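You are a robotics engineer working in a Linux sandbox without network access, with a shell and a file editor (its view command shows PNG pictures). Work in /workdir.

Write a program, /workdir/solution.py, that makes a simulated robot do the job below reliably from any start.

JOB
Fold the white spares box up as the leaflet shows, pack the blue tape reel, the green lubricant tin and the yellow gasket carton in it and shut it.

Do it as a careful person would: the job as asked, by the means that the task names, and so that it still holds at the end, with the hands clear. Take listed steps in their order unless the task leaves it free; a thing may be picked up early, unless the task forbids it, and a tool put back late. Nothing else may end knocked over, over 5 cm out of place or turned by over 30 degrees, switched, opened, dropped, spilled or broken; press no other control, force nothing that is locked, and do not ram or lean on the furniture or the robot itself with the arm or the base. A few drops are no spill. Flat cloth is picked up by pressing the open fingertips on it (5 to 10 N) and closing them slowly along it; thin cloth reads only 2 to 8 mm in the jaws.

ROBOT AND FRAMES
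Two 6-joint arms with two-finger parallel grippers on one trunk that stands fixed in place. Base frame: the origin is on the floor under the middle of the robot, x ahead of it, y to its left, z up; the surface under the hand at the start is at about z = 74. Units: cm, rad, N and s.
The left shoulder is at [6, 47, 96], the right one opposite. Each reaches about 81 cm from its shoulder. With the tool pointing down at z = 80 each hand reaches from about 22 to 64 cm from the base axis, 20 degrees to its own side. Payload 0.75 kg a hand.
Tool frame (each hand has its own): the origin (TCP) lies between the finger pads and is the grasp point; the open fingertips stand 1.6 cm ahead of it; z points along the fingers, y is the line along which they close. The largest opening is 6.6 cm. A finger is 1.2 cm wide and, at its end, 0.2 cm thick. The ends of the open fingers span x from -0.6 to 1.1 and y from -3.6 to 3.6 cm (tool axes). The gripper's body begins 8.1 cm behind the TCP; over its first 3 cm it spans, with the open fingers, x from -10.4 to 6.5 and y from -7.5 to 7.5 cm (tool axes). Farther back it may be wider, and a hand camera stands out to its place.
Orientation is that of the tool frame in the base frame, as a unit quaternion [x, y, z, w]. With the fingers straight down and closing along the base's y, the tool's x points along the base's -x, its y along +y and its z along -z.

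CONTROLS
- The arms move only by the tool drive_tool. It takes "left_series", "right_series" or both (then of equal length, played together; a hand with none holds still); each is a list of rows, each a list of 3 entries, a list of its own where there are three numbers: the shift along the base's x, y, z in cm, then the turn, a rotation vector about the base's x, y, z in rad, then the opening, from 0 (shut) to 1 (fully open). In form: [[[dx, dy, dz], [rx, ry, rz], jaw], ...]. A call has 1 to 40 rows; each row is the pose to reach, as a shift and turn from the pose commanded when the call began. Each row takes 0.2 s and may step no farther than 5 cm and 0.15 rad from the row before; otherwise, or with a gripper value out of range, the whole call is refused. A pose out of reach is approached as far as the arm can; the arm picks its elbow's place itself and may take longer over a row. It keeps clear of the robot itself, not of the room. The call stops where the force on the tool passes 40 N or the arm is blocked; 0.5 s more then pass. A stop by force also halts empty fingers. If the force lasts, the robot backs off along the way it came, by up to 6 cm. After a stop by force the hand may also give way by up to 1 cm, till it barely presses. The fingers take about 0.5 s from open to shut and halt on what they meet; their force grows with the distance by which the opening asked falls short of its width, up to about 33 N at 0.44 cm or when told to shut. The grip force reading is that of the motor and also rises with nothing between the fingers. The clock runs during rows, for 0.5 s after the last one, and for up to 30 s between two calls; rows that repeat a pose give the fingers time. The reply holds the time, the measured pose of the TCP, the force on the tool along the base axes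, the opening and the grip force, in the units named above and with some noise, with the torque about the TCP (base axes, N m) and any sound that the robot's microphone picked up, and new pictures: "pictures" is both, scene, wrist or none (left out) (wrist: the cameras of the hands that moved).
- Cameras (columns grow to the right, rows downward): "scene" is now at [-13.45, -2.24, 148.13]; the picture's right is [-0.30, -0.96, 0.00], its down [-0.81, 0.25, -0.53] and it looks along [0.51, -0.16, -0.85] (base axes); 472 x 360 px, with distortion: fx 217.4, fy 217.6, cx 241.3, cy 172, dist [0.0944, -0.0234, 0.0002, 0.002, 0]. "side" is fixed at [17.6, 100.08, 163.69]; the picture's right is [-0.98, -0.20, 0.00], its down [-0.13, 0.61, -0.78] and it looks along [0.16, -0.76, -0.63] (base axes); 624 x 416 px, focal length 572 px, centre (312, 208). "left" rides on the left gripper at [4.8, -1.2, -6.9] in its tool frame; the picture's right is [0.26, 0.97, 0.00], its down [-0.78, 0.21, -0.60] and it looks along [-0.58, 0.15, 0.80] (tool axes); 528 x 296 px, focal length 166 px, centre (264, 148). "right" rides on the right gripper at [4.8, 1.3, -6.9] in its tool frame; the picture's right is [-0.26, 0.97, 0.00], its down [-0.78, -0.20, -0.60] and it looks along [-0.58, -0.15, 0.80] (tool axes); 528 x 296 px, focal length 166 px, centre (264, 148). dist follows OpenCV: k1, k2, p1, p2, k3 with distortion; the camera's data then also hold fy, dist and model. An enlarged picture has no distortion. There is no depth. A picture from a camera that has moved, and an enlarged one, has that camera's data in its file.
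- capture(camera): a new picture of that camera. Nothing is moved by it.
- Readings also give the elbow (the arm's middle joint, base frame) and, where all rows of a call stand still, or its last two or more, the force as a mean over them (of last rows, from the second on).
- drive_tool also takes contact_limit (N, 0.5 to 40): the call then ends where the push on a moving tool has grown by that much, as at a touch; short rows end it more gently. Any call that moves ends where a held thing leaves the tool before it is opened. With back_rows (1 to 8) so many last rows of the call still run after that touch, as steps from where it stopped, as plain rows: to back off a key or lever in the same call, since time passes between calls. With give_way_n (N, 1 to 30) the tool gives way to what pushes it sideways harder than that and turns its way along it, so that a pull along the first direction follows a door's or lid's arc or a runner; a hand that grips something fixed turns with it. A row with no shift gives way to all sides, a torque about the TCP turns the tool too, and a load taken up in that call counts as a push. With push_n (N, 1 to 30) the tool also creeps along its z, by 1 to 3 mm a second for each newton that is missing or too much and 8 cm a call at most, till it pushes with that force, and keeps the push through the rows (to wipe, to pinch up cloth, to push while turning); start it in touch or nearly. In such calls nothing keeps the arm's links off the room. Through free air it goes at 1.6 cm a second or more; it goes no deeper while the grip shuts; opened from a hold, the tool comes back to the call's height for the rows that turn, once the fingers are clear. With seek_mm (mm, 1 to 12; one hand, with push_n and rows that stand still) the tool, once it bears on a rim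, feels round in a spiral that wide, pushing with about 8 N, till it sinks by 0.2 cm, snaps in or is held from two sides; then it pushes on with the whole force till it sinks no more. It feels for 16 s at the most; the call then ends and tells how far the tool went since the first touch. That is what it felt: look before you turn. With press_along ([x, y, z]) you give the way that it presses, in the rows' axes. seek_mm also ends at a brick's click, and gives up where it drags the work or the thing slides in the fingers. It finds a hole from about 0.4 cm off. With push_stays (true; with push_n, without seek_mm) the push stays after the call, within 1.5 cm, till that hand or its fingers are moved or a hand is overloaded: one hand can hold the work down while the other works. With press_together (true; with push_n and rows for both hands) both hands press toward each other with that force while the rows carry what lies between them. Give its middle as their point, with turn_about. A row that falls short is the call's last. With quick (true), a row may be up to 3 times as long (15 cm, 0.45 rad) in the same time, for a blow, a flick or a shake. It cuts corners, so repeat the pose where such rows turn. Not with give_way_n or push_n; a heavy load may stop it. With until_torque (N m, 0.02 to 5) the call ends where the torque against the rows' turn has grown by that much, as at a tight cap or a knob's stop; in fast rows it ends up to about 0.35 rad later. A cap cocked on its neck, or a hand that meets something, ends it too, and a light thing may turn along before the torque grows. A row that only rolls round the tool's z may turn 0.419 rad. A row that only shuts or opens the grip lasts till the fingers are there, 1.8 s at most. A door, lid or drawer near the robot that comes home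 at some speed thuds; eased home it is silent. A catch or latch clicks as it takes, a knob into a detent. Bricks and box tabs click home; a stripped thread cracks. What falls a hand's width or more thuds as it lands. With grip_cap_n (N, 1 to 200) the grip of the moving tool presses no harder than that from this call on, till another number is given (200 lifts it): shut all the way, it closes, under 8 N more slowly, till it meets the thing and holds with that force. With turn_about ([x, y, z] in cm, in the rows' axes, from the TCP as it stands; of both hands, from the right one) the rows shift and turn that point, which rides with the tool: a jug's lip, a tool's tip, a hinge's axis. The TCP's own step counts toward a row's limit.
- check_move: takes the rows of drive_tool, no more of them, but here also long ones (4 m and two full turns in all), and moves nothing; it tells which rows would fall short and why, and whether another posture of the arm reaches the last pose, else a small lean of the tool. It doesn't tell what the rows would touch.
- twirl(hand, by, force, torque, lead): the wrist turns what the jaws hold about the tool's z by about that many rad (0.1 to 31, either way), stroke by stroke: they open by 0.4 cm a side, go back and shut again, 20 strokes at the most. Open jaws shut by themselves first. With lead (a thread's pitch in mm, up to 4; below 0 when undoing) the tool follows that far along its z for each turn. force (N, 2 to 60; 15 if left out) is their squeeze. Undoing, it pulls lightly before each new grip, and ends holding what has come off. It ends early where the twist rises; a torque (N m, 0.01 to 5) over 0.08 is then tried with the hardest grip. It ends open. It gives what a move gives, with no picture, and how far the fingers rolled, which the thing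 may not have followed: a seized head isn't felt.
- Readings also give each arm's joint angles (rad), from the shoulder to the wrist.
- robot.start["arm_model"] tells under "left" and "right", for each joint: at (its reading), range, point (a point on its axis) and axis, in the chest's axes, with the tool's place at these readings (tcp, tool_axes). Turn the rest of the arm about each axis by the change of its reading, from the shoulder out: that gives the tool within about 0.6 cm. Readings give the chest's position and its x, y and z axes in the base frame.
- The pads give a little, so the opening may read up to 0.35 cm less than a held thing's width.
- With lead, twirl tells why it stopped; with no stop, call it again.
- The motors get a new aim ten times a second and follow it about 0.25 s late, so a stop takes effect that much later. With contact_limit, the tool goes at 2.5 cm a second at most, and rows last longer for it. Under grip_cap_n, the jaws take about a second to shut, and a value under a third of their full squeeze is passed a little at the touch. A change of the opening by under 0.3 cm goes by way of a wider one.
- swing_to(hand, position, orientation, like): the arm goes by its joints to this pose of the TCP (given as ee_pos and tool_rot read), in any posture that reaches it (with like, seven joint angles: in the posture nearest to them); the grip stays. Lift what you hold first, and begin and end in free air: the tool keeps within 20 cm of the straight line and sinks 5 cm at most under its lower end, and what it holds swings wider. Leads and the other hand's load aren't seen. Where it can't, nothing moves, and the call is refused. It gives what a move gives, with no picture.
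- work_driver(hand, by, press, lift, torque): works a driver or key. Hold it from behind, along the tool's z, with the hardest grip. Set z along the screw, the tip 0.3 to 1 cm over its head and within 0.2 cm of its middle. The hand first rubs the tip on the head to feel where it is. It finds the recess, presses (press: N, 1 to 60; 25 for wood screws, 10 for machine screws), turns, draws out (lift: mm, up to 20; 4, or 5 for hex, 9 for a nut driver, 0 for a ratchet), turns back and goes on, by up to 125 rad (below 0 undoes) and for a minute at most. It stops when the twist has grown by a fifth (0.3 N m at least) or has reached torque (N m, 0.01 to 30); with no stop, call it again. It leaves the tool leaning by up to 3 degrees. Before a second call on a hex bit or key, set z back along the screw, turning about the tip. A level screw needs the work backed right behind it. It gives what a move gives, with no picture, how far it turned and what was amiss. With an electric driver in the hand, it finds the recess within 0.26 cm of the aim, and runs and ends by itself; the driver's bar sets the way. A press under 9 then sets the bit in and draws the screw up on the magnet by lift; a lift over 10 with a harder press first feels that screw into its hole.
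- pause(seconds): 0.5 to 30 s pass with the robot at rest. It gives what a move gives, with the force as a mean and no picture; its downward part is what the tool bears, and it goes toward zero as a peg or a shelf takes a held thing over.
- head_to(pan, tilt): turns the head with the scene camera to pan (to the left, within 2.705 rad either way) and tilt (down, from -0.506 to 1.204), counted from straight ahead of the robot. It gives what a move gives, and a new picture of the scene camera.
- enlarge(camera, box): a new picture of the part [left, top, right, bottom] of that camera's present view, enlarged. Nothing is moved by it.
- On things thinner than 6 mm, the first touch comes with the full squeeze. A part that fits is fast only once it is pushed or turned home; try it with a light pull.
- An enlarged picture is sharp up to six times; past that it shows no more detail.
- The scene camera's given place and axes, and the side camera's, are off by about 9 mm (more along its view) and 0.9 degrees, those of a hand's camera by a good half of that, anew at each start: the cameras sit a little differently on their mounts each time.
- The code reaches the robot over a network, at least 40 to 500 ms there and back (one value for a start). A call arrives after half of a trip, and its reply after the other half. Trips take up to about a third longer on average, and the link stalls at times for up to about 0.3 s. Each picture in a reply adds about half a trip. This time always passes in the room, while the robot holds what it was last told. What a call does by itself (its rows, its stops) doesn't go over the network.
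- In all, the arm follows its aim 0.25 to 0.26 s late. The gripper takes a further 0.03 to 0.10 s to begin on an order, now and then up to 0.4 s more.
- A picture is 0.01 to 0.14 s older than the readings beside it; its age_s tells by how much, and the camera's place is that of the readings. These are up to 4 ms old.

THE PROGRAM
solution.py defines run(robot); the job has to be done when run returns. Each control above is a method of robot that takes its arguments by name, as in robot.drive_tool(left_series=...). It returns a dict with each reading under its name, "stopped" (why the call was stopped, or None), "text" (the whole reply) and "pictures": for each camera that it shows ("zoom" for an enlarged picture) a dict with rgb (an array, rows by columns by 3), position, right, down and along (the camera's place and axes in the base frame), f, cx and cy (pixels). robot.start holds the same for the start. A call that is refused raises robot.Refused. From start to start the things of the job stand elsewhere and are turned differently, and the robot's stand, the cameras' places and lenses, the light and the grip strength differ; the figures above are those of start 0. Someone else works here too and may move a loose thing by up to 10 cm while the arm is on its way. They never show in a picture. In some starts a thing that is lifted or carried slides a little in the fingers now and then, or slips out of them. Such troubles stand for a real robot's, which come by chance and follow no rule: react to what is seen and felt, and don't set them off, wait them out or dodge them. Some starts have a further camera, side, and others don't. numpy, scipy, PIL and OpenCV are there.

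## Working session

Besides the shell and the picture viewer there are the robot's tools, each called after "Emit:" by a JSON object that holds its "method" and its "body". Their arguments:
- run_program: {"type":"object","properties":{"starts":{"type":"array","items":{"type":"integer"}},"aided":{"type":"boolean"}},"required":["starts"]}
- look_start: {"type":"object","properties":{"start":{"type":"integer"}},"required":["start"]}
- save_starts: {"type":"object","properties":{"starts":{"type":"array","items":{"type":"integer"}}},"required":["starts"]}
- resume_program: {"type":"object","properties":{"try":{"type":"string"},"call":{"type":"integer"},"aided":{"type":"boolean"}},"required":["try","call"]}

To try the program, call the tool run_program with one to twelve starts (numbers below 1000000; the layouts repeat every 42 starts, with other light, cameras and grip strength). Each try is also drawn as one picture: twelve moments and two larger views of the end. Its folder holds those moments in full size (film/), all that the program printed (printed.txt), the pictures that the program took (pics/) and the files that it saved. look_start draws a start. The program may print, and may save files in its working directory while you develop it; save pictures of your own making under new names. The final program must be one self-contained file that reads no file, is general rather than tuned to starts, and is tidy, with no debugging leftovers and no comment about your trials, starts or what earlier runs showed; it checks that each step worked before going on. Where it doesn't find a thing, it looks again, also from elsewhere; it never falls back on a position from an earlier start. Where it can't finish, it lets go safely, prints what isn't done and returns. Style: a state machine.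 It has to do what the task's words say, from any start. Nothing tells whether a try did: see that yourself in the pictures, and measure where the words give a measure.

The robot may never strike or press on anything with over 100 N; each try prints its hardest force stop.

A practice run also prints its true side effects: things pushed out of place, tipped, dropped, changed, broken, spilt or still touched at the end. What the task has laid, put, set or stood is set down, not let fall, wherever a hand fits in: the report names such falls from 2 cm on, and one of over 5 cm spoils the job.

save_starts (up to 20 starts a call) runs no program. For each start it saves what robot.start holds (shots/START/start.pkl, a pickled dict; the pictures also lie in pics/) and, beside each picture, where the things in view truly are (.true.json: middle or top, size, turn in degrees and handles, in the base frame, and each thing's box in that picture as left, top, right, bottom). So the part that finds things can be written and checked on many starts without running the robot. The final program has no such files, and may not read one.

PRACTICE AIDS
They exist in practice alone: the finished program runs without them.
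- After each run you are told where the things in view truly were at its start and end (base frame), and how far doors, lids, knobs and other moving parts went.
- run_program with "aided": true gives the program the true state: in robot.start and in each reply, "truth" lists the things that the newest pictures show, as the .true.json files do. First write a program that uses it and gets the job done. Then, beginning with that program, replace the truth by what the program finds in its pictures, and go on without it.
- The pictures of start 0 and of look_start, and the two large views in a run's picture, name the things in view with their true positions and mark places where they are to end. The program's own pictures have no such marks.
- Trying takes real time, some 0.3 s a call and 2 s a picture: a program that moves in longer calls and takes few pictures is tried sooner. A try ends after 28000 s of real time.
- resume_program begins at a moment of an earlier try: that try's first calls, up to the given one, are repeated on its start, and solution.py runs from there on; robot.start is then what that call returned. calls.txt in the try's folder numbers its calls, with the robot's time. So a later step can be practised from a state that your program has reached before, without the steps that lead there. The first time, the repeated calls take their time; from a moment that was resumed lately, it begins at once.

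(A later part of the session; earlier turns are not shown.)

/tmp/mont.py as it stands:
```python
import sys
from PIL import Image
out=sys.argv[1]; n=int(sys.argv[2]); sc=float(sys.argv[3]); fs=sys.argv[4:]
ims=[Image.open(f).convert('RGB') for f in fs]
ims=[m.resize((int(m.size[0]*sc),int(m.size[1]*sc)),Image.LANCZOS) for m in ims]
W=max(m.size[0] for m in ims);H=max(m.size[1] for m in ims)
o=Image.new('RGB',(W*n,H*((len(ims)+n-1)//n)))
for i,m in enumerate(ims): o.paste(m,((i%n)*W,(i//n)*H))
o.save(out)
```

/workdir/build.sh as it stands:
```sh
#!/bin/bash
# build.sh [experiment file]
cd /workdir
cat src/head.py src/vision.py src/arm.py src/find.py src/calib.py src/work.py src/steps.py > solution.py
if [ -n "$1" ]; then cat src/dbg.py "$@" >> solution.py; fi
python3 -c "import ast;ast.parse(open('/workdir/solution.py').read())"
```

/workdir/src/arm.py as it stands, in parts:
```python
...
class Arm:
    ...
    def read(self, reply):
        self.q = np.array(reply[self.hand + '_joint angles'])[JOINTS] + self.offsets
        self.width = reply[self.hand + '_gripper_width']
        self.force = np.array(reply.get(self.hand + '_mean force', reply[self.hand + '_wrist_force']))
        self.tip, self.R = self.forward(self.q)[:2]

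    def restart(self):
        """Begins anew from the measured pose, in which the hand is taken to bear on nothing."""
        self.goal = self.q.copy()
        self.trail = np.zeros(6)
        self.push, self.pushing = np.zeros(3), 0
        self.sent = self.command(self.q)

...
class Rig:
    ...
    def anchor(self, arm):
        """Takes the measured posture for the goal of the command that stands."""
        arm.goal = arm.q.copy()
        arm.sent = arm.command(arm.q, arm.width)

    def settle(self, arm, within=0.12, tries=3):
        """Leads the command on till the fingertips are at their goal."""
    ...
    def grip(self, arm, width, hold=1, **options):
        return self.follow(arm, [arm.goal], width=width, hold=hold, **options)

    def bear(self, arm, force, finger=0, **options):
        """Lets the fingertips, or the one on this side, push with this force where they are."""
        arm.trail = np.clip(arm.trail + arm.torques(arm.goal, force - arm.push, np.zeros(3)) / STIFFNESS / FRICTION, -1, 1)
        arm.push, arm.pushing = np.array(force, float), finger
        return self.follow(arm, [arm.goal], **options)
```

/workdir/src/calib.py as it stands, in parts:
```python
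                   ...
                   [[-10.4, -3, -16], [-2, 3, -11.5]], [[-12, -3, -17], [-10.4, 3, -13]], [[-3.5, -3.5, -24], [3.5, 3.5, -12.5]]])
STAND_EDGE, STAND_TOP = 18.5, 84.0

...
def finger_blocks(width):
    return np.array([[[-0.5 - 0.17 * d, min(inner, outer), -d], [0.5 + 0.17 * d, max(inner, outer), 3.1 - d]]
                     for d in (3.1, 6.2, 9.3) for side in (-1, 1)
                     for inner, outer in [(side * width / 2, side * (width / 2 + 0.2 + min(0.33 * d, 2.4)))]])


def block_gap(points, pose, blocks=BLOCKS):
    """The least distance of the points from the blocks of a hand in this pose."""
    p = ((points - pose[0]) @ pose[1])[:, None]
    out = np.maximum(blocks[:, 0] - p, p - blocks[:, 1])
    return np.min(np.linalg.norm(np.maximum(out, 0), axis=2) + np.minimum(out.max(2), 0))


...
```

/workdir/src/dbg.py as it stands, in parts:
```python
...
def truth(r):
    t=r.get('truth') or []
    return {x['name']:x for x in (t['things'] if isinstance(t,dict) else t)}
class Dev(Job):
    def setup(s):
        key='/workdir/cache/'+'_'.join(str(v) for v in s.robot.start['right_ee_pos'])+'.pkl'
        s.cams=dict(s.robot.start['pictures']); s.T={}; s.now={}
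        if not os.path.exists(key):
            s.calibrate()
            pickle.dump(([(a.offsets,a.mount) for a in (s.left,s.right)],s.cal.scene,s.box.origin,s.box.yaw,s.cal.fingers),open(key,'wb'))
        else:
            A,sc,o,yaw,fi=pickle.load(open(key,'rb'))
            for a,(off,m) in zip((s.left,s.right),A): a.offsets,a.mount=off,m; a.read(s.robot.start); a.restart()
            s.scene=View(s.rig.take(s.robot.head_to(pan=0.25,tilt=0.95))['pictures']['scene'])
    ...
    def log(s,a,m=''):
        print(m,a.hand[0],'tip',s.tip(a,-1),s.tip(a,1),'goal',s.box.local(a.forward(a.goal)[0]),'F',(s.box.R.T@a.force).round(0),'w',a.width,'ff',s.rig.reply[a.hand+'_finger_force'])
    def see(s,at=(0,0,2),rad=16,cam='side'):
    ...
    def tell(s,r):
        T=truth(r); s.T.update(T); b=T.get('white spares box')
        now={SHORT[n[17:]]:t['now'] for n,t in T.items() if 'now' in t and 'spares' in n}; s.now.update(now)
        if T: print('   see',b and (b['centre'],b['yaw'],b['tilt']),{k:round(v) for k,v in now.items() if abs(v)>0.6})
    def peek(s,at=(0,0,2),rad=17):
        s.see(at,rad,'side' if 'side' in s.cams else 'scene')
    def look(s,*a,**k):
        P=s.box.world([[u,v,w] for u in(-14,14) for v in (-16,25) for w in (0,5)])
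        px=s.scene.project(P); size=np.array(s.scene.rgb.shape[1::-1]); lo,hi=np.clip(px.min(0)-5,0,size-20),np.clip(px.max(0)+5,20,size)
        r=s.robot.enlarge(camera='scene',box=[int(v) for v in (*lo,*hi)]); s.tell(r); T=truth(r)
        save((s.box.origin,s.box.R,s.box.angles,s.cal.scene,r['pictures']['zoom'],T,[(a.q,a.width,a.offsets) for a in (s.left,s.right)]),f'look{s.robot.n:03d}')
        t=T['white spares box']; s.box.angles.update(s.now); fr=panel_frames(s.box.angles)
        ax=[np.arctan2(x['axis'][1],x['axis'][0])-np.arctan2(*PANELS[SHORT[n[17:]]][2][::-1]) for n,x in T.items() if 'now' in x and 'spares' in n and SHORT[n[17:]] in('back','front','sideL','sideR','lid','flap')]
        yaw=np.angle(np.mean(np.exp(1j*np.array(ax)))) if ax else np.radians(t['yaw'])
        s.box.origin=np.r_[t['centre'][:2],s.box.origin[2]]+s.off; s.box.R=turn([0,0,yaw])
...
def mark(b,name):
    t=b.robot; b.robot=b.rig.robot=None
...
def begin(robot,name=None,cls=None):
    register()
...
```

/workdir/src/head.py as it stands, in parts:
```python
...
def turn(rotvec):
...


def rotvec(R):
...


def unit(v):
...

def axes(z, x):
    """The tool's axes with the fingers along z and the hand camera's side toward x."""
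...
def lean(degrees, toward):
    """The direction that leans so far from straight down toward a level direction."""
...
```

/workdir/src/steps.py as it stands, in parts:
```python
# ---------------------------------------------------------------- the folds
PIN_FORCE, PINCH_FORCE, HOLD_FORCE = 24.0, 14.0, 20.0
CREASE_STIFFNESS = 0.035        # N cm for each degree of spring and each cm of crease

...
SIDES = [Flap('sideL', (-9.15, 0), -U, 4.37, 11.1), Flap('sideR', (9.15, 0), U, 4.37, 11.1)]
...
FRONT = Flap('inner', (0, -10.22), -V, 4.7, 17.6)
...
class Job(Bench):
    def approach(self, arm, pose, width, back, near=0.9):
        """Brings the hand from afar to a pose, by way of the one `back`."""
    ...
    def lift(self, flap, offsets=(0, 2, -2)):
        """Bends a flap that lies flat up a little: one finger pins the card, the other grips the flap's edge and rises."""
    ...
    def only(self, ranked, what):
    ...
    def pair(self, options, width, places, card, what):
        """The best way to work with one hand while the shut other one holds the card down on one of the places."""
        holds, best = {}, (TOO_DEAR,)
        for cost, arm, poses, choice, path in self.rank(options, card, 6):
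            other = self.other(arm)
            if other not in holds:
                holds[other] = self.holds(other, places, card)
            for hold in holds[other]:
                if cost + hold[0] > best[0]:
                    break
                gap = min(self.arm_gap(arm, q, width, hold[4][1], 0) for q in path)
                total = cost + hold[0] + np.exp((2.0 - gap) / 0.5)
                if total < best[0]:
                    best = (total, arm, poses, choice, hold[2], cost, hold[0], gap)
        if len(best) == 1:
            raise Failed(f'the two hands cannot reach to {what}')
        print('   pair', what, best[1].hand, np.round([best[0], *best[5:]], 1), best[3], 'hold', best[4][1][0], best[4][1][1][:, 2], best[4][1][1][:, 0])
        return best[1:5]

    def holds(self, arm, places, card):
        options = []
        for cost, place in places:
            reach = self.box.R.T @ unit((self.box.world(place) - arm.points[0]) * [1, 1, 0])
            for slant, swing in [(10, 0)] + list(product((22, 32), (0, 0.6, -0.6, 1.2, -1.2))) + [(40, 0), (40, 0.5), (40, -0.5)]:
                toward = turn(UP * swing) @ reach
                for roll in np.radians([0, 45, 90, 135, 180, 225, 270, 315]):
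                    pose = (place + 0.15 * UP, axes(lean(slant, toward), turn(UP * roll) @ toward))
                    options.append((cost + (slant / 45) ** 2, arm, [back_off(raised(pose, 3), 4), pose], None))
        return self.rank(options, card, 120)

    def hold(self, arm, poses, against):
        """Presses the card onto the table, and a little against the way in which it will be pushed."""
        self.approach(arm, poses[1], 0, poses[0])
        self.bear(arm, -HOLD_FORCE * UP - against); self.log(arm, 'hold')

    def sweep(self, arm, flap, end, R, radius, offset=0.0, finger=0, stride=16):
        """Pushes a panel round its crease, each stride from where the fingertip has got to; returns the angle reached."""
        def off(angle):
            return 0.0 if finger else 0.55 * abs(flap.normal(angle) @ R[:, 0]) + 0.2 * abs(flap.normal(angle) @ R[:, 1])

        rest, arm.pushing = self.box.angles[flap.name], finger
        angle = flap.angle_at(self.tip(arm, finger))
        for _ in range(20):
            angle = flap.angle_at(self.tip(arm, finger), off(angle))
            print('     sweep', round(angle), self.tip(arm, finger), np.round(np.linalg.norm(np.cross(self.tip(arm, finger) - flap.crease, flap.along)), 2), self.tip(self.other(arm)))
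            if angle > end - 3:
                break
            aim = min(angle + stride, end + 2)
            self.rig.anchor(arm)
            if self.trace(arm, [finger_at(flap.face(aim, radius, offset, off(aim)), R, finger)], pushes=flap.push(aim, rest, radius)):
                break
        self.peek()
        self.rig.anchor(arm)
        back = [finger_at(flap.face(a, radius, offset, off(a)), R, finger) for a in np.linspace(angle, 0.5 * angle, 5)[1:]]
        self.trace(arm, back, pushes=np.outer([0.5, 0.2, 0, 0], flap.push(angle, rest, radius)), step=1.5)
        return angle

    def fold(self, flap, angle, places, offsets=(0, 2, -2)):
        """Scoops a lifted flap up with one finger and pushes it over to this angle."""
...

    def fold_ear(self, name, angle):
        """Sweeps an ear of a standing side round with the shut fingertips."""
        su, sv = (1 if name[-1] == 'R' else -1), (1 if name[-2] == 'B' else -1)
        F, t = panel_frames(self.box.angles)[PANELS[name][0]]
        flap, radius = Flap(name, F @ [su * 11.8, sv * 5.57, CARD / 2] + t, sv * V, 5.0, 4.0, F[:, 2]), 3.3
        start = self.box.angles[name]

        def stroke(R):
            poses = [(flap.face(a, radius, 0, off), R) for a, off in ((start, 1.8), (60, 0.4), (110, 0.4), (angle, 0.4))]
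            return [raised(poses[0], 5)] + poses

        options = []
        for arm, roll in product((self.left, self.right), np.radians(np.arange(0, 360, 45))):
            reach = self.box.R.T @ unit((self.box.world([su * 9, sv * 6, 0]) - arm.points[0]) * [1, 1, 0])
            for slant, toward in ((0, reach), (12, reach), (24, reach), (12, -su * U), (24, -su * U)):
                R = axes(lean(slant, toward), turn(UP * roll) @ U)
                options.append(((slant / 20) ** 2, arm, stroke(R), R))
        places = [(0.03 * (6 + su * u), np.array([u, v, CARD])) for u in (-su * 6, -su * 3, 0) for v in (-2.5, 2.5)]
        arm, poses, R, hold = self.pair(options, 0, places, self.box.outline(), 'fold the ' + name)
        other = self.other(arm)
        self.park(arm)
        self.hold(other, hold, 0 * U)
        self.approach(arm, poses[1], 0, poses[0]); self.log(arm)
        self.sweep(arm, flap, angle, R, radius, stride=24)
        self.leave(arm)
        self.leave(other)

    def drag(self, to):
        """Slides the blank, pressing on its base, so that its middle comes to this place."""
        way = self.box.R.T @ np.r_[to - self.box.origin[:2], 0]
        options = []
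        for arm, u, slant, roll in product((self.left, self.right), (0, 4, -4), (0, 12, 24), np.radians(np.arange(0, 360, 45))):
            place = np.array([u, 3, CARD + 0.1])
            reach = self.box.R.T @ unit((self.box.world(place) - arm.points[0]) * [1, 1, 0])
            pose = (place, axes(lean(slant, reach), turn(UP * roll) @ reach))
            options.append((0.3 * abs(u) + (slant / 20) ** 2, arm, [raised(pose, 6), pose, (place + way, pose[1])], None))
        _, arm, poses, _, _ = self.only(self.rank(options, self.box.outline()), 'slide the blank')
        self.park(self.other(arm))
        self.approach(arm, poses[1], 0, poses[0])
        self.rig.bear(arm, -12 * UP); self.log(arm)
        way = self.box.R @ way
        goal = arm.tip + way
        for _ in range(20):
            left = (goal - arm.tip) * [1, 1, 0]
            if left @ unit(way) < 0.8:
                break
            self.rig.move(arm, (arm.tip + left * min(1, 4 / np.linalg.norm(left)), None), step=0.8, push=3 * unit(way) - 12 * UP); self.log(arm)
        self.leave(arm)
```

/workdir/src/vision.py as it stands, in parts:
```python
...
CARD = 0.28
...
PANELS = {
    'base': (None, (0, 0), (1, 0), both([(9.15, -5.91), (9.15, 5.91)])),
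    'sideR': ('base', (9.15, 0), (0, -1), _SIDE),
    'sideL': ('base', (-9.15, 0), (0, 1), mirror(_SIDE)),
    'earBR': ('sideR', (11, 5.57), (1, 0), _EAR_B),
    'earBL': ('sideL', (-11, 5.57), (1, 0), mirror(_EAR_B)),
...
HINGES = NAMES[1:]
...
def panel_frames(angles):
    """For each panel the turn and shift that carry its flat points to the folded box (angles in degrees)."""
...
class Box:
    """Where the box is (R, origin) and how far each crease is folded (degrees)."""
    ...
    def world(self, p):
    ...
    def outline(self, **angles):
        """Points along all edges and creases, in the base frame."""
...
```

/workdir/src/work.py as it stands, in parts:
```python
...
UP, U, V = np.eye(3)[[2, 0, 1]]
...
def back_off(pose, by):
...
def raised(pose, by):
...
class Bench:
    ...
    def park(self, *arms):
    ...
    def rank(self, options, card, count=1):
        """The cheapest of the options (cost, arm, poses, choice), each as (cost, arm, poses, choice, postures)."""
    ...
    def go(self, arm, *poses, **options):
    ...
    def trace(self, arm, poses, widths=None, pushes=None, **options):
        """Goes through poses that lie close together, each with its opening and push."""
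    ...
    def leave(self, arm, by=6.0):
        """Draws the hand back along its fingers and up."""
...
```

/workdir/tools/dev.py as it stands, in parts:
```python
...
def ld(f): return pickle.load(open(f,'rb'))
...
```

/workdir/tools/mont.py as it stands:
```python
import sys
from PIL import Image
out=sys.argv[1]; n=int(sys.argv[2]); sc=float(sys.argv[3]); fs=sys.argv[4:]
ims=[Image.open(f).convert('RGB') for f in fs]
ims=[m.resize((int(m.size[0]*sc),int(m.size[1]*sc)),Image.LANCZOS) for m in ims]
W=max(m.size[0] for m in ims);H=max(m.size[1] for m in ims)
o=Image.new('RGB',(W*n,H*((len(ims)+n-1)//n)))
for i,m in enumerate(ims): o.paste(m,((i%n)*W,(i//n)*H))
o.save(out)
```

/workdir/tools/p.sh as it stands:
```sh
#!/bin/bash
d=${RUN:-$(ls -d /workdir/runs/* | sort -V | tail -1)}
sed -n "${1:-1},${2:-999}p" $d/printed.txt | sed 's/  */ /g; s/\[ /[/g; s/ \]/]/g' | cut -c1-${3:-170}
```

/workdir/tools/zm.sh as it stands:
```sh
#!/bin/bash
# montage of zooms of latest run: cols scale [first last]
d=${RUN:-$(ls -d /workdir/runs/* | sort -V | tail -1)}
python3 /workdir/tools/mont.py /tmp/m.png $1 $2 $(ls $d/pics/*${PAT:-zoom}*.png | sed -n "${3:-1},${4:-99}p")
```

View /tmp/m.png

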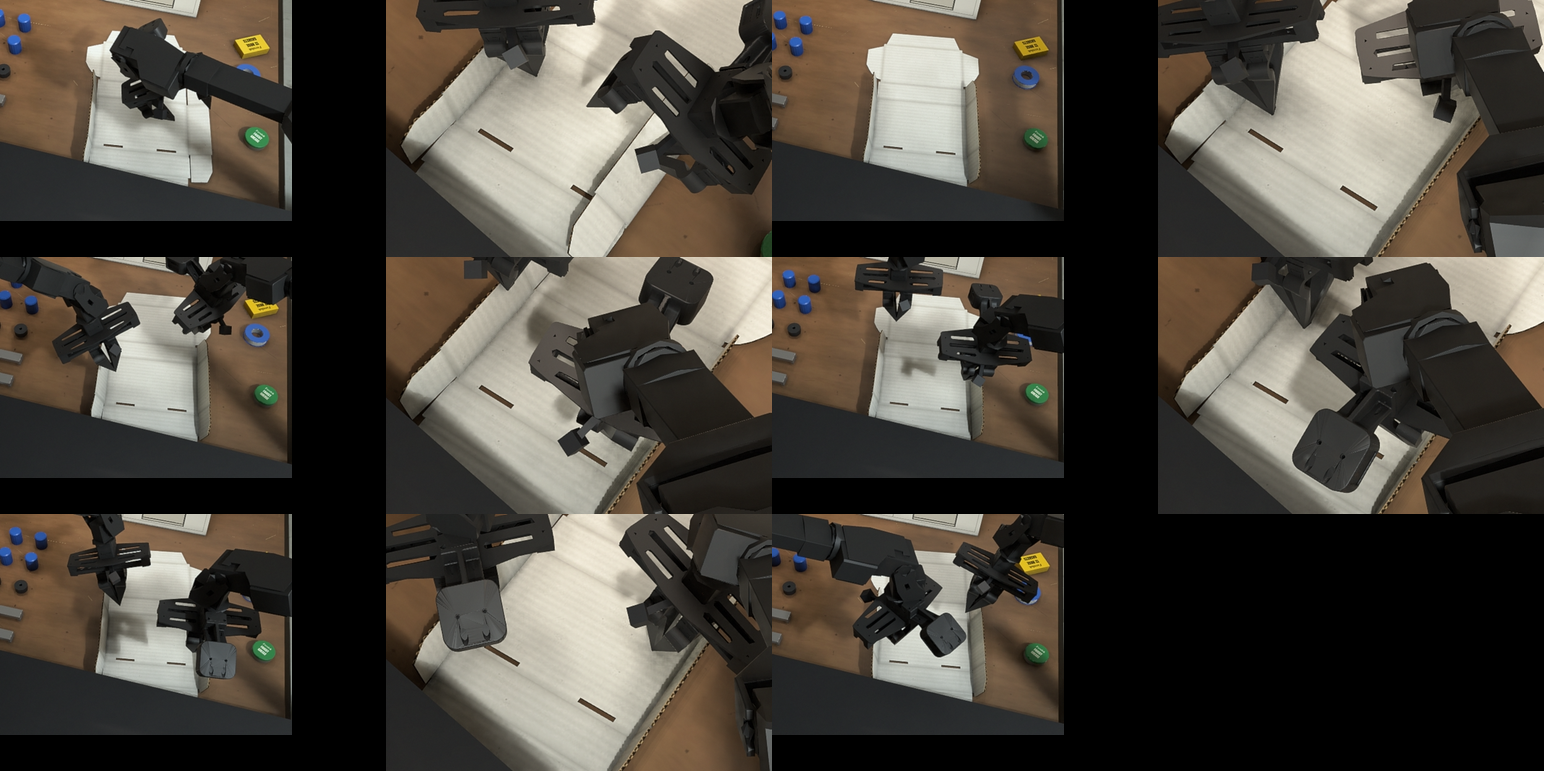

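```bash
cd /workdir && python3 - <<'E'
s=open('src/steps.py').read()
a=s.index("    def fold_ear(self"); b=s.index("    def drag(self")
s=s[:a]+'''    def fold_ear(self, name, angle):
        """Grips an ear of a standing side from above and twists it round its crease."""
        su, sv = (1 if name[-1] == 'R' else -1), (1 if name[-2] == 'B' else -1)
        side, start = PANELS[name][0], self.box.angles[name]

        def grasp(wall, ear, finger, tilt):
            F, t = panel_frames({side: wall, name: ear})[name]
            z = F @ [-su * np.cos(tilt), np.sin(tilt), 0]
            return F @ [su * 11.2, sv * 8.6, CARD / 2] + t, np.c_[np.cross(finger * F[:, 2], z), finger * F[:, 2], z]

        def stroke(wall, finger, tilt, count):
            first = grasp(self.box.angles[side], start, finger, tilt)
            return [back_off(first, 5), first] + [grasp(wall, a, finger, tilt) for a in np.linspace(start, angle, count + 1)[1:]]

        options = [(4 * tilt ** 2 + abs(wall - 78) / 20, arm, stroke(wall, finger, tilt, 4), (wall, finger, tilt))
                   for arm, wall, finger, tilt in product((self.left, self.right), (70, 78, 85), (1, -1), (0, 0.25, -0.25))]
        places = [(0.03 * (6 + su * u), np.array([u, v, CARD])) for u in (-su * 5, -su * 2.5, 0) for v in (-3, 0, 3)]
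        arm, _, choice, hold = self.pair(options, 2.5, places, self.box.outline(), 'fold the ' + name)
        other, poses = self.other(arm), stroke(*choice, 12)
        self.park(arm)
        self.hold(other, hold, 0 * U)
        self.approach(arm, poses[1], 2.5, poses[0], near=3); self.log(arm)
        self.rig.grip(arm, 0, grip_cap_n=200); self.log(arm)
        for part in (poses[2:6], poses[6:10], poses[10:]):
            self.rig.anchor(arm)
            self.trace(arm, part); self.log(arm); self.log(other); self.peek()
        self.rig.anchor(arm)
        self.trace(arm, poses[-2:7:-1], step=1.5); self.log(arm)
        self.rig.grip(arm, 2.0)
        self.leave(arm)
        self.leave(other)

'''+s[b:]
a=s.index("    def holds(self"); b=s.index("    def sweep(self")
s=s[:a]+'''    def holds(self, arm, places, card):
        """The ways to set both fingertips down side by side, around one of the places."""
        options = []
        for cost, place in places:
            reach = self.box.R.T @ unit((self.box.world(place) - arm.points[0]) * [1, 1, 0])
            for slant, swing, side in product((10, 22, 32, 42), np.linspace(-1.2, 1.2, 7), (1, -1)):
                toward = turn(UP * swing) @ reach
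                pose = (place + 0.15 * UP, axes(lean(slant, toward), side * toward))
                if block_gap(card[card[:, 2] > self.box.origin[2] + 0.9], self.pose(*pose), finger_blocks(HOLD_WIDTH)) > 0.5:
                    options.append((cost + (slant / 45) ** 2, arm, [back_off(raised(pose, 3), 4), pose], None))
        return self.rank(options, card, 120)

    def hold(self, arm, poses, against):
        """Presses the card onto the table, and a little against the way in which it will be pushed."""
        self.approach(arm, poses[1], HOLD_WIDTH, poses[0])
        self.bear(arm, -HOLD_FORCE * UP - against); self.log(arm, 'hold')

'''+s[b:]
s=s.replace("hold[4][1], 0) for q","hold[4][1], HOLD_WIDTH) for q")
s=s.replace("PIN_FORCE, PINCH_FORCE, HOLD_FORCE = 24.0, 14.0, 20.0","PIN_FORCE, PINCH_FORCE, HOLD_FORCE = 24.0, 14.0, 20.0\nHOLD_WIDTH = 5.0")
s=s.replace("while the shut other one","while the other one")
s=s.replace("np.round([best[0], *best[5:]], 1), best[3], 'hold'","np.round([best[0], *best[5:]], 1), np.round(best[3], 2), 'hold'")
open('src/steps.py','w').write(s)
s=open('src/dbg.py').read()
s=s.replace("""        T=truth(r); s.T.update(T); b=T.get('white spares box')
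""","""        T=truth(r); s.T.update(T); b=T.get('white spares box')
""")
s=s.replace("""        t=T['white spares box']; s.box.angles.update(s.now)""","""        if len([1 for x in T.values() if 'now' in x])<10 and k.get('again',1): s.park(); return s.look(again=0)
        t=T['white spares box']; s.box.angles.update(s.now)""")
open('src/dbg.py','w').write(s)
E
cat > /tmp/e.py <<'E'
def run(robot):
    b=begin(robot,'sideR'); rig=b.rig; L,Rr=b.left,b.right; robot=b.robot
    b.box.angles.update(sideR=74,earBR=0,earBL=0,earFR=0,earFL=0); b.now={}; b.look()
    for e in ('earBR','earBL','earFR','earFL'):
        b.fold_ear(e,155); b.look(); mark(b,e)
E
./build.sh /tmp/e.py; python3 - <<'E'
import pickle
d=pickle.load(open('/workdir/runs/034_start31/look102.pkl','rb'))
print(list(d[5].keys()))
E
```

```text
['white spares box', 'blue tape reel', 'white spares box inside', 'green lubricant tin', 'yellow gasket carton', 'clamp bridge', 'black diffuser', 'cream impeller', 'black thumb knob', 'blue valve cap']
```

Emit:
{"method": "resume_program", "body": {"try": "034_start31", "call": 102, "aided": true}}

```text
start 31: the program ran to its end; ended at 435 s after 99 calls; force stops 0; side effects: none; picture: runs/035_start31/film.png
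truly, at the start (base frame, cm): white spares box middle [33.6, -0.5, 74.1], turned -74.0 degrees; blue tape reel middle [49.9, -18.2, 74.8], turned -95.0 degrees; white spares box inside top [33.7, -0.5, 74.3], turned -74.0 degrees; green lubricant tin middle [34.8, -20.5, 74.9], turned -124.0 degrees; yellow gasket carton middle [58.3, -18.8, 74.9], turned 120.0 degrees; black diffuser middle [36.1, -34.2, 75.2], turned -90.0 degrees; black diffuser middle [27.3, -34.2, 75.2], turned -90.0 degrees; black diffuser middle [44.9, -34.2, 75.2], turned -90.0 degrees; white spares box back wall middle [41.3, 1.8, 74.1], turned to -0.0 degrees (shut 90.0, open 0.0); white spares box left side middle [30.4, 10.3, 74.1], turned to 0.0 degrees (shut 90.0, open 0.0); white spares box left back ear middle [38.1, 12.6, 74.1], turned to 0.0 degrees (shut 90.0, open 0.0); cream impeller middle [36.1, -43.0, 75.0], turned -73.0 degrees; white spares box front wall middle [25.8, -2.8, 74.1], turned to -0.0 degrees (shut 90.0, open 0.0); white spares box left front ear middle [22.4, 8.0, 74.1], turned to -0.0 degrees (shut 90.0, open 0.0); white spares box wall top middle [23.4, -3.5, 74.1], turned to -0.0 degrees (shut 90.0, open 0.0); cream impeller middle [27.3, -43.0, 75.0], turned -90.0 degrees
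truly, at the end (base frame, cm): white spares box middle [31.5, 1.8, 74.1], turned -81.0 degrees; blue tape reel middle [49.9, -18.2, 74.8], turned -95.0 degrees; white spares box inside top [31.6, 1.8, 74.3], turned -81.0 degrees; green lubricant tin middle [34.8, -20.5, 74.9], turned -124.0 degrees; yellow gasket carton middle [58.3, -18.8, 74.9], turned 120.0 degrees; white spares box right back ear middle [38.7, -4.9, 77.0], turned to 78.1 degrees (shut 90.0, open 0.0); white spares box left front ear middle [21.7, 10.2, 76.2], turned to -3.2 degrees (shut 90.0, open 0.0); white spares box right side middle [33.1, -8.1, 76.2], turned to 67.6 degrees (shut 90.0, open 0.0); white spares box back wall middle [39.4, 3.1, 74.2], turned to 0.0 degrees (shut 90.0, open 0.0); white spares box right front ear middle [26.7, -6.6, 77.1], turned to 79.0 degrees (shut 90.0, open 0.0); white spares box left side middle [29.9, 11.4, 76.2], turned to 73.3 degrees (shut 90.0, open 0.0); white spares box left back ear middle [36.4, 10.2, 76.9], turned to 73.3 degrees (shut 90.0, open 0.0); white spares box lid middle [46.9, 4.3, 74.2], turned to -0.0 degrees (shut 90.0, open 0.0); white spares box right lid wing middle [48.8, -5.7, 74.2], turned to 0.1 degrees (shut 90.0, open 0.0); white spares box front wall middle [23.5, 0.5, 74.2], turned to 0.3 degrees (shut 90.0, open 0.0); white spares box wall top middle [21.0, 0.1, 74.2], turned to -0.0 degrees (shut 90.0, open 0.0)
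truly, parts that move: white spares box back wall turns from 90 (shut) to 0 (open) degrees: -0 at the start, -0.1 to 0.2 on the way, 0 at the end; white spares box left side turns from 90 (shut) to 0 (open) degrees: 0 at the start, 0 to 78.8 on the way, 73.3 at the end; white spares box left back ear turns from 90 (shut) to 0 (open) degrees: 0 at the start, -7.4 to 145.8 on the way, 73.3 at the end; white spares box front wall turns from 90 (shut) to 0 (open) degrees: -0 at the start, -0 to 0.5 on the way, 0.3 at the end; white spares box left front ear turns from 90 (shut) to 0 (open) degrees: -0 at the start, -6 to 2 on the way, -3.2 at the end; white spares box wall top turns from 90 (shut) to 0 (open) degrees: -0 at the start, -0 to -0 on the way, -0 at the end; white spares box right side turns from 90 (shut) to 0 (open) degrees: 13.2 at the start, 13.2 to 137.3 on the way, 67.6 at the end; white spares box right front ear turns from 90 (shut) to 0 (open) degrees: 0.2 at the start, -5 to 146.8 on the way, 79 at the end
r tip [ 7.14 -5.03  3.07] [ 7.11 -5.19  3.09] goal [ 7.08 -4.88  3.08] F [ 4. -5.  2.] w 0.17 ff 23.3
 l tip [-3.93  2.3   0.62] [-6.08 -2.11  0.45] goal [-5.01 -0.    0.43] F [ 6.  2. 22.] w 4.91 ff 0.1
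   see ([31.6, 1.9, 74.1], -81.0, 0) {'earFR': 102, 'sideL': 69, 'sideR': 70, 'earBL': 73, 'earFL': -6, 'earBR': 78}
 r tip [ 8.39 -3.29  2.68] [ 8.14 -3.42  2.77] goal [ 8.65 -2.82  2.5 ] F [ 4. -4. 10.] w 0.29 ff 23.1
 l tip [-3.93  2.3   0.62] [-6.08 -2.11  0.45] goal [-5.01 -0.    0.43] F [ 5.  3. 24.] w 4.91 ff 0.1
   see ([31.6, 1.9, 74.1], -81.0, 0) {'earFR': 147, 'sideR': 68, 'sideL': 69, 'earBL': 73, 'earBR': 78, 'earFL': -6}
 r tip [ 6.97 -5.31  3.11] [ 6.96 -5.53  3.12] goal [ 7.   -5.56  3.1 ] F [-2. -3.  2.] w 0.22 ff 23.5
   see ([31.5, 2.2, 74.2], -81.0, 0) {'sideL': 69, 'earBL': 73, 'earFR': 79, 'sideR': 68, 'earFL': -6, 'earBR': 78}
== mark earFR call 176
   pair fold the earFL left [16.  15.1  0.8  3.3] [78  1  0] hold [2.5  3.   0.43] [-0.47 -0.25 -0.85] [-0.75 -0.39  0.53]
hold r tip [3.65 0.96 0.45] [1.06 5.08 0.69] goal [2.51 2.99 0.43] F [-7. -1. 32.] w 4.87 ff 0.0
 l tip [-11.24  -8.56   1.47] [-8.93 -8.83  2.35] goal [-10.17  -8.58   1.95] F [-2. -1.  2.] w 2.48 ff 0.1
 l tip [-10.2   -8.73   1.82] [-10.03  -8.75   1.88] goal [-10.17  -8.58   1.95] F [-5. -1.  3.] w 0.18 ff 22.7
 l tip [-9.68 -8.76  2.02] [-9.51 -8.76  2.08] goal [-7.38 -7.61  2.61] F [-8.  0.  6.] w 0.18 ff 22.7
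 r tip [3.71 0.9  0.46] [1.06 4.99 0.72] goal [2.51 2.99 0.43] F [-5. -0. 31.] w 4.88 ff 0.1
   see ([31.5, 2.2, 74.1], -81.0, 0) {'earFL': 2, 'earBR': 78, 'sideR': 68, 'sideL': 73, 'earFR': 79, 'earBL': 73}
 l tip [-9.63 -8.76  2.06] [-9.46 -8.76  2.11] goal [-6.67 -4.97  2.76] F [-7.  0.  6.] w 0.18 ff 22.8
 r tip [3.71 0.9  0.46] [1.06 4.99 0.72] goal [2.51 2.99 0.43] F [-5. -1. 32.] w 4.88 ff 0.0
   see ([31.5, 2.2, 74.1], -81.0, 0) {'earFL': 2, 'earBR': 78, 'sideR': 68, 'sideL': 73, 'earFR': 79, 'earBL': 73}
 l tip [-9.63 -8.76  2.06] [-9.46 -8.76  2.11] goal [-8.32 -2.82  2.41] F [-7.  1.  6.] w 0.18 ff 23.0
 r tip [3.71 0.9  0.46] [1.06 4.99 0.72] goal [2.51 2.99 0.43] F [-6. -1. 31.] w 4.88 ff 0.1
   see ([31.5, 2.2, 74.1], -81.0, 0) {'earFL': 2, 'earBR': 78, 'sideR': 68, 'sideL': 74, 'earFR': 79, 'earBL': 73}
 l tip [-9.63 -8.76  2.06] [-9.46 -8.76  2.11] goal [-6.61 -5.68  2.78] F [-5.  0.  5.] w 0.18 ff 22.8
   see ([31.5, 1.8, 74.1], -81.0, 0) {'earBR': 78, 'earFL': -3, 'sideR': 68, 'earFR': 79, 'sideL': 73, 'earBL': 73}
== mark earFL call 201
```

```bash
cd /workdir && tools/p.sh 1 36 150 | grep -v '^ l tip \[-[3-6].*w 4\|^ r tip.*w 4\.' ; tools/zm.sh 6 0.42; python3 -c "
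exec(open('tools/dev.py').read())
st=ld('shots/31/start.pkl'); print(np.array(st['arm_model']['left']['range']))"
```

```text
 see ([32.4, 1.5, 74.1], -82.0, 0) {}
 see ([32.4, 1.5, 74.1], -82.0, 0) {}
 pair fold the earBR right [1.2 0.9 0.3 3.8] [78. 1. 0.25] hold [-5. -3. 0.43] [0.16 -0.07 -0.98] [0.9 -0.41 0.17]
hold l tip [-4.18 -0.64 0.25] [-6.39 -5.15 0.18] goal [-5.01 -3. 0.43] F [6. -0. 19.] w 5.03 ff 0.4
 r tip [11.12 8.69 1.85] [8.69 8.69 2.54] goal [9.72 8.6 2.11] F [4. -5. 2.] w 2.53 ff 0.0
 r tip [9.9 8.77 2.16] [9.71 8.77 2.21] goal [9.72 8.6 2.11] F [3. -4. 2.] w 0.2 ff 23.0
 r tip [7.23 7.58 2.79] [7.11 7.42 2.81] goal [7.25 7.45 2.64] F [2. -4. 2.] w 0.2 ff 22.4
 see ([32.3, 1.6, 74.1], -82.0, 0) {'earBR': 52, 'sideL': 79, 'earFL': -6, 'sideR': 78, 'earBL': -6}
 r tip [6.53 4.82 2.93] [6.58 4.62 2.92] goal [6.69 4.87 2.76] F [3. -6. 4.] w 0.2 ff 23.2
 see ([32.3, 1.6, 74.1], -82.0, 0) {'earBR': 104, 'sideL': 79, 'sideR': 78, 'earFL': -6, 'earBL': -6, 'earFR': -1}
 r tip [7.84 2.92 2.74] [8.2 2.74 2.66] goal [8.33 2.83 2.41] F [2. -7. 6.] w 0.41 ff 22.7
 see ([32.3, 1.6, 74.1], -82.0, 0) {'earBR': 145, 'sideR': 72, 'sideL': 79, 'earFL': -6, 'earBL': -6, 'earFR': -1}
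 r tip [6.48 5.5 2.88] [6.49 5.31 2.88] goal [6.61 5.55 2.78] F [-3. 1. 5.] w 0.19 ff 22.7
 see ([32.2, 1.8, 74.2], -82.0, 0) {'earBR': 78, 'sideL': 79, 'earFL': -6, 'sideR': 71, 'earBL': -6, 'earFR': -1}
== mark earBR call 129
 pair fold the earBL left [1.2 0.9 0.2 3.4] [70 -1 0] hold [5. -3. 0.43] [0.05 0.17 -0.98] [-0.27 -0.95 -0.17]
hold r tip [7.4 -3.79 0.26] [2.66 -2.28 0.31] goal [5.01 -3.01 0.43] F [-4. 6. 22.] w 4.98 ff 0.0
 l tip [-8.83 8.63 2.16] [-11.25 8.37 1.7] goal [-9.86 8.58 2.09] F [-4. -2. 2.] w 2.48 ff 0.1
 l tip [-9.65 8.45 2.01] [-9.86 8.43 1.97] goal [-9.86 8.58 2.09] F [-3. -2. 2.] w 0.21 ff 23.0
 l tip [-7.78 7.52 2.72] [-7.91 7.67 2.67] goal [-7.75 7.61 2.83] F [-0. -0. 1.] w 0.21 ff 22.8
 see ([32.1, 1.8, 74.1], -82.0, 0) {'earBL': 46, 'sideR': 71, 'earFR': -1, 'sideL': 70, 'earBR': 78}
 l tip [-7.22 4.96 2.92] [-7.18 5.17 2.93] goal [-7.06 4.98 3.08] F [5. 4. -4.] w 0.21 ff 23.0
 see ([32.1, 1.8, 74.2], -82.0, 0) {'earBL': 101, 'sideR': 71, 'sideL': 70, 'earFR': -1, 'earBR': 78, 'earFL': -6}
 l tip [-8.78 3.06 2.59] [-8.49 3.22 2.69] goal [-8.65 2.82 2.51] F [7. 5. -6.] w 0.35 ff 23.2
 see ([32.0, 1.8, 74.2], -81.0, 0) {'earBL': 146, 'sideL': 65, 'sideR': 71, 'earFR': -1, 'earBR': 78, 'earFL': -6}
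 l tip [-7.3 5.23 2.99] [-7.3 5.44 2.98] goal [-7.01 5.68 3.1] F [-6. -3. -0.] w 0.21 ff 22.7
 see ([31.7, 1.7, 74.2], -81.0, 0) {'earBL': 80, 'sideR': 71, 'earFR': -1, 'sideL': 69, 'earBR': 78, 'earFL': -6}
== mark earBL call 153
 pair fold the earFR right [2.7 2.2 0.5 4.7] [70 -1 0] hold [-5. 0. 0.43] [0.34 -0.15 -0.93] [0.85 -0.36 0.37]
hold l tip [-3.86 2.39 0.58] [-5.99 -2.05 0.41] goal [-5.01 -0. 0.43] F [8. 2. 21.] w 4.93 ff 0.0
[[-3.05  3.05]
 [-1.82  1.22]
 [ 0.    0.  ]
 [ 0.03  3.11]
 [-3.05  3.05]
 [-1.83  2.2 ]
 [-3.05  3.05]]
```

View /tmp/m.png

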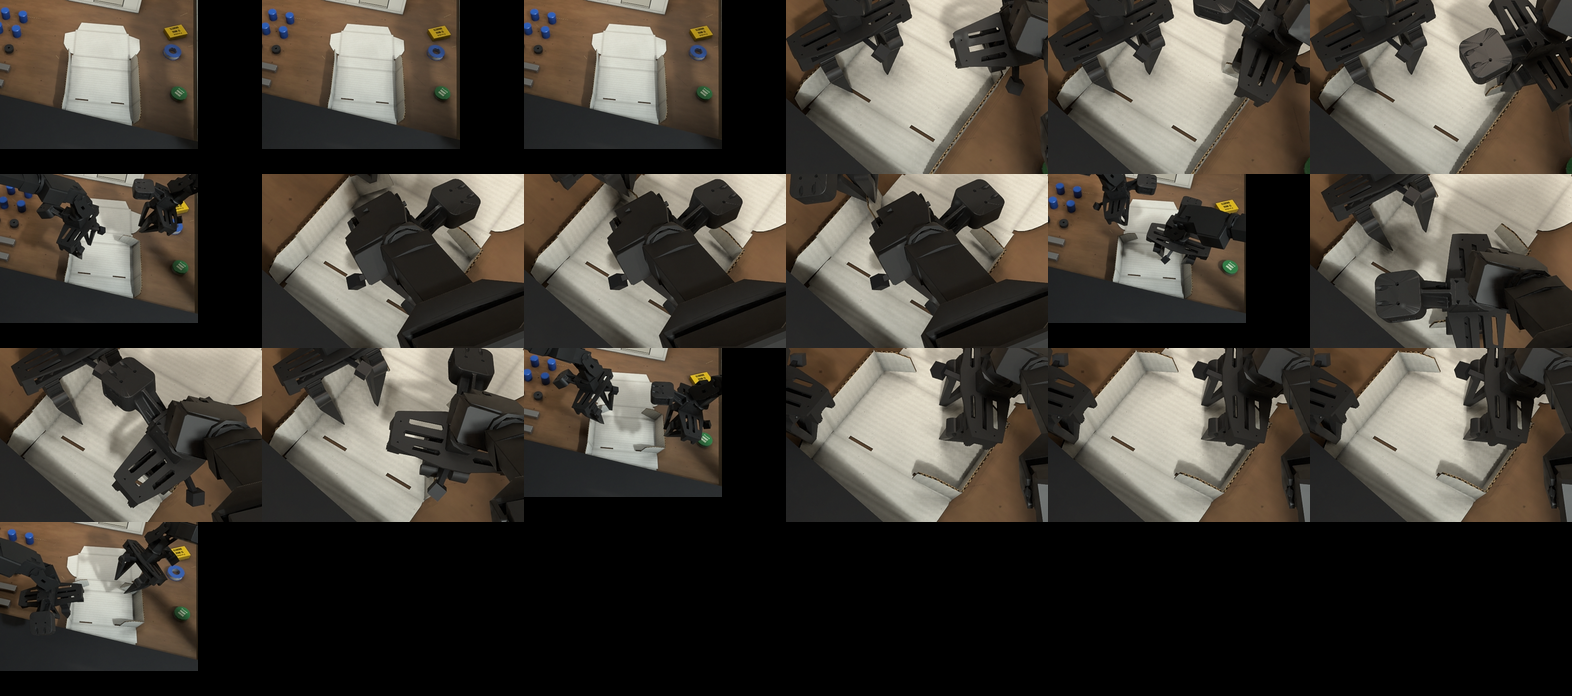

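```bash
cd /workdir && python3 - <<'E'
s=open('src/steps.py').read()
b=s.index("    def drag(self")
s=s[:b]+'''    def wall_grasps(self):
        """The ways to grip a standing side from above: (cost, pose, the pose in which the side stands as it does now)."""
        for (name, su), v, finger, tilt in product((('sideL', -1), ('sideR', 1)), (2.5, 0, -2), (1, -1), (0, 0.3, -0.3, 0.55, -0.55)):
            if self.box.angles[name] > 55:
                F, t = panel_frames(self.box.angles)[name]
                z = F @ [-su * np.cos(tilt), np.sin(tilt), 0]
                yield (0.15 * abs(v - 2.5) + 2 * tilt ** 2,
                       (F @ [su * 11.2, v, CARD / 2] + t, np.c_[np.cross(finger * F[:, 2], z), finger * F[:, 2], z]))

    def carry(self, place, yaw):
        """Takes the box by a wall and slides it toward this place and turn, as far as one grip allows."""
        way = self.box.R.T @ np.r_[place - self.box.origin[:2], 0]
        spin = (yaw - self.box.yaw + np.pi) % (2 * np.pi) - np.pi

        def moved(pose, part, height=0.5):
            S = turn(UP * spin * part)
            return S @ pose[0] + way * part + height * UP, S @ pose[1]

        options = [(cost + 12 * (1 - part), arm, [back_off(pose, 5), pose, moved(pose, part / 2), moved(pose, part)], part)
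                   for (cost, pose), arm, part in product(self.wall_grasps(), (self.left, self.right), (1, 0.75, 0.5))]
        cost, arm, poses, part, _ = self.only(self.rank(options, np.zeros((1, 3))), 'carry the box')
        print('   carry', arm.hand, round(cost, 1), part, poses[1][0], poses[1][1][:, 2])
        self.park(self.other(arm))
        self.approach(arm, poses[1], 2.5, poses[0], near=3)
        self.rig.grip(arm, 0, grip_cap_n=200); self.log(arm)
        tip, R = arm.tip, arm.R
        self.go(arm, *[moved(poses[1], p) for p in np.linspace(0, part, 7)], moved(poses[1], part, 0), step=1.5)
        self.rig.settle(arm, 0.2, 2); self.log(arm)
        S = turn(UP * rotvec(arm.R @ R.T)[2])
        self.box.origin[:2] = (arm.tip + S @ (self.box.origin - tip))[:2]
        self.box.R = S @ self.box.R
        self.rig.grip(arm, 2.5)
        self.leave(arm)

'''+s[b:]
s=s.replace("abs(wall - 78) / 20","abs(wall - 85) / 15")
s=s.replace("""            self.trace(arm, part); self.log(arm); self.log(other); self.peek()""","""            self.trace(arm, part)
        self.log(arm); self.peek(); print(self.rig.reply[arm.hand + '_ft_torque'])""")
open('src/steps.py','w').write(s)
s=open('src/calib.py').read()
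s=s.replace("STAND_EDGE, STAND_TOP = 18.5, 84.0","STAND_EDGE, STAND_TOP = 19.5, 85.5")
open('src/calib.py','w').write(s)
s=open('src/dbg.py').read()
s=s.replace("""        if len([1 for x in T.values() if 'now' in x])<10 and k.get('again',1): s.park(); return s.look(again=0)
""","")
s=s.replace("""{k:round(v) for k,v in now.items() if abs(v)>0.6})""","""' '.join(f'{k} {now[k]:.0f}' for k in HINGES if k in now and abs(now[k])>0.6 and (k in s.watch or abs(now[k]-s.shown.get(k,0))>1.5)))
        s.shown.update({k:v for k,v in now.items() if abs(v-s.shown.get(k,0))>1.5})""")
s=s.replace("class Dev(Job):\n","class Dev(Job):\n    shown={}; watch=()\n")
s=s.replace("""        print(m,a.hand[0],'tip',s.tip(a,-1),s.tip(a,1),'goal'""","""        print(m,a.hand[0],*([s.tip(a,-1),s.tip(a,1)] if a.width>0.7 else [s.tip(a)]),'goal'""")
open('src/dbg.py','w').write(s)
E
cat > /tmp/e.py <<'E'
def run(robot):
    b=begin(robot,'earFL'); rig=b.rig; L,Rr=b.left,b.right; robot=b.robot
    for a in (L,Rr): a.restart()
    for _ in range(3):
        b.carry(np.array([35,3]),0); print(b.box.origin,np.degrees(b.box.yaw)); b.look()
        if abs(b.box.yaw)<0.1: break
    b.fold_ear('earFL',155); b.look(); mark(b,'y0')
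    for _ in range(2):
        b.lift(FRONT); b.look()
        if b.box.angles['top']+b.box.angles['inner']>6: break
    mark(b,'lf')
E
./build.sh /tmp/e.py
```

```text
(no output)
```

Emit:
{"method": "resume_program", "body": {"try": "035_start31", "call": 201, "aided": true}}

```text
start 31: the program crashed; ended at 511 s after 41 calls; force stops 0; side effects: none; picture: runs/036_start31/film.png
truly, at the start (base frame, cm): white spares box middle [33.6, -0.5, 74.1], turned -74.0 degrees; blue tape reel middle [49.9, -18.2, 74.8], turned -95.0 degrees; white spares box inside top [33.7, -0.5, 74.3], turned -74.0 degrees; green lubricant tin middle [34.8, -20.5, 74.9], turned -124.0 degrees; yellow gasket carton middle [58.3, -18.8, 74.9], turned 120.0 degrees; black diffuser middle [36.1, -34.2, 75.2], turned -90.0 degrees; black diffuser middle [27.3, -34.2, 75.2], turned -90.0 degrees; black diffuser middle [44.9, -34.2, 75.2], turned -90.0 degrees; white spares box back wall middle [41.3, 1.8, 74.1], turned to -0.0 degrees (shut 90.0, open 0.0); white spares box left side middle [30.4, 10.3, 74.1], turned to 0.0 degrees (shut 90.0, open 0.0); white spares box left back ear middle [38.1, 12.6, 74.1], turned to 0.0 degrees (shut 90.0, open 0.0); cream impeller middle [36.1, -43.0, 75.0], turned -73.0 degrees; white spares box front wall middle [25.8, -2.8, 74.1], turned to -0.0 degrees (shut 90.0, open 0.0); white spares box left front ear middle [22.4, 8.0, 74.1], turned to -0.0 degrees (shut 90.0, open 0.0); white spares box wall top middle [23.4, -3.5, 74.1], turned to -0.0 degrees (shut 90.0, open 0.0); cream impeller middle [27.3, -43.0, 75.0], turned -90.0 degrees
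truly, at the end (base frame, cm): white spares box middle [34.3, 3.0, 74.1], turned 1.0 degrees; blue tape reel middle [49.9, -18.2, 74.8], turned -95.0 degrees; white spares box inside top [34.3, 3.2, 74.3], turned 1.0 degrees; green lubricant tin middle [34.8, -20.5, 74.9], turned -124.0 degrees; yellow gasket carton middle [58.3, -18.8, 74.9], turned 120.0 degrees; white spares box right back ear middle [42.0, 9.4, 77.0], turned to 73.1 degrees (shut 90.0, open 0.0); white spares box right side middle [44.3, 3.2, 76.1], turned to 66.6 degrees (shut 90.0, open 0.0); white spares box right lid wing middle [44.3, 19.0, 74.2], turned to 0.2 degrees (shut 90.0, open 0.0); white spares box right front ear middle [41.9, -3.0, 77.2], turned to 79.1 degrees (shut 90.0, open 0.0); white spares box back wall middle [34.2, 11.1, 74.1], turned to 0.0 degrees (shut 90.0, open 0.0); white spares box lid middle [34.0, 18.6, 74.2], turned to 0.0 degrees (shut 90.0, open 0.0); white spares box left back ear middle [26.7, 9.1, 76.9], turned to 74.2 degrees (shut 90.0, open 0.0); white spares box front wall middle [34.4, -5.1, 74.2], turned to 0.4 degrees (shut 90.0, open 0.0); white spares box lid flap middle [33.9, 25.7, 74.2], turned to 0.0 degrees (shut 90.0, open 0.0); white spares box wall top middle [34.4, -7.6, 74.2], turned to -0.0 degrees (shut 90.0, open 0.0); blue valve cap middle [45.0, 31.8, 75.7], turned -90.0 degrees
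truly, parts that move: white spares box back wall turns from 90 (shut) to 0 (open) degrees: -0 at the start, -0.2 to 0.4 on the way, 0 at the end; white spares box left side turns from 90 (shut) to 0 (open) degrees: 0 at the start, 0 to 78.8 on the way, 73.2 at the end; white spares box left back ear turns from 90 (shut) to 0 (open) degrees: 0 at the start, -7.1 to 146.1 on the way, 74.2 at the end; white spares box front wall turns from 90 (shut) to 0 (open) degrees: -0 at the start, -0 to 0.5 on the way, 0.4 at the end; white spares box left front ear turns from 90 (shut) to 0 (open) degrees: -0 at the start, -6 to 2 on the way, -3.9 at the end; white spares box wall top turns from 90 (shut) to 0 (open) degrees: -0 at the start, -0 to -0 on the way, -0 at the end; white spares box inner wall turns from 90 (shut) to 0 (open) degrees: -0 at the start, -0 to -0 on the way, -0 at the end; white spares box right side turns from 90 (shut) to 0 (open) degrees: 71.3 at the start, 66.4 to 77.8 on the way, 66.6 at the end
   carry right 6.8 0.5 [9.93 0.   2.04] [-0.38  0.   -0.92]
   travel via 3 2.9 1.5
 r [9.81 0.1  2.25] goal [ 9.93 -0.    2.04] F [ 2. -2.  2.] w 0.21 ff 23.0
 r [7.05 8.27 2.21] goal [7.12 8.09 2.04] F [-6.  9.  5.] w 0.21 ff 22.6
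[33.71  2.33 74.07] -41.15034336911999
   see ([33.0, 2.7, 74.1], -40.0, 0) sideR 67 sideL 73 earBR 78 earBL 74 earFR 79
   carry right 4.8 0.75 [9.94 0.   2.03] [-0.33  0.52 -0.79]
 r [10.19 -0.13  1.93] goal [ 9.94 -0.    2.03] F [-0. -5.  3.] w 0.17 ff 23.3
 r [9.44 6.05 2.01] goal [9.26 6.11 2.03] F [-2. -8.  2.] w 0.17 ff 22.7
[34.45  2.84 74.07] -9.946035782415748
   see ([34.3, 3.2, 74.1], -10.0, 0) earFL -4
   carry left 3.2 1 [9.95 2.5  2.03] [-0.33 -0.52 -0.78]
 l [9.89 2.39 2.4 ] goal [9.95 2.5  2.03] F [-3.  2.  2.] w 0.18 ff 22.8
 l [9.69 4.02 2.4 ] goal [9.71 4.21 2.03] F [-8.  3.  7.] w 0.18 ff 22.8
[34.99  2.98 74.07] -0.28771943588606824
   see ([34.3, 3.0, 74.1], 1.0, 0) earBR 73
Traceback (most recent call last):
  File "solution.py", line 1263, in run
    b.fold_ear('earFL',155); b.look(); mark(b,'y0')
    ~~~~~~~~~~^^^^^^^^^^^^^
  File "solution.py", line 1115, in fold_ear
    arm, _, choice, hold = self.pair(options, 2.5, places, self.box.outline(), 'fold the ' + name)
                           ~~~~~~~~~^^^^^^^^^^^^^^^^^^^^^^^^^^^^^^^^^^^^^^^^^^^^^^^^^^^^^^^^^^^^^^
  File "solution.py", line 1030, in pair
    raise Failed(f'the two hands cannot reach to {what}')
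sol.Failed: the two hands cannot reach to fold the earFL
```

```bash
cd /workdir && cat > tools/feas.py <<'E'
exec(open('/workdir/tools/dev.py').read())
import builtins
class Stop(Exception): pass
class Fake:
    start=ld('/workdir/shots/31/start.pkl')
class Probe(Job):
    def pair(s,*a):
        out=[]; global print
        print=lambda *x: out.append(x)
        try: Job.pair(s,*a)
        finally: print=builtins.print
        raise Stop(out[0][3][0],out[0][2][0])
    def only(s,r,what):
        r=Job.only(s,r,what); raise Stop(r[0],r[1].hand[0])
    def log(s,*a): pass
P=Probe(Fake())
def cost(f,x,y,yaw,**ang):
    P.box=Box([x,y,74.05],np.radians(yaw),ang)
    try: f(P)
    except Stop as e: return f'{e.args[0]:4.1f}{e.args[1]}'
    except Failed: return '  -  '
E
cat > /tmp/f.py <<'E'
exec(open('/workdir/tools/feas.py').read())
for yaw in (-90,-75):
  for y in (0,7,14):
    for x in (35,38,41):
        t=time.time()
        print(yaw,x,y,*[cost(lambda p:p.fold_ear(e,155),x,y,yaw,sideL=76,sideR=76) for e in ('earFL','earFR','earBL','earBR')],'|',
          *[cost(lambda p:p.lift(f),x,y,yaw) for f in SIDES],'|',*[cost(lambda p:p.fold(f,136,[(0.05*(6+u),f.out*u+v*V+CARD*UP) for u in (-5,-2.5,0) for v in (-3,0,3)]),x,y,yaw,**{f.name:14}) for f in SIDES],round(time.time()-t))
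E
python3 /tmp/f.py
```

```text
Still running in the background as job /tmp/bash_jobs.1000/4bac9b91b780 (pid 4193).
```

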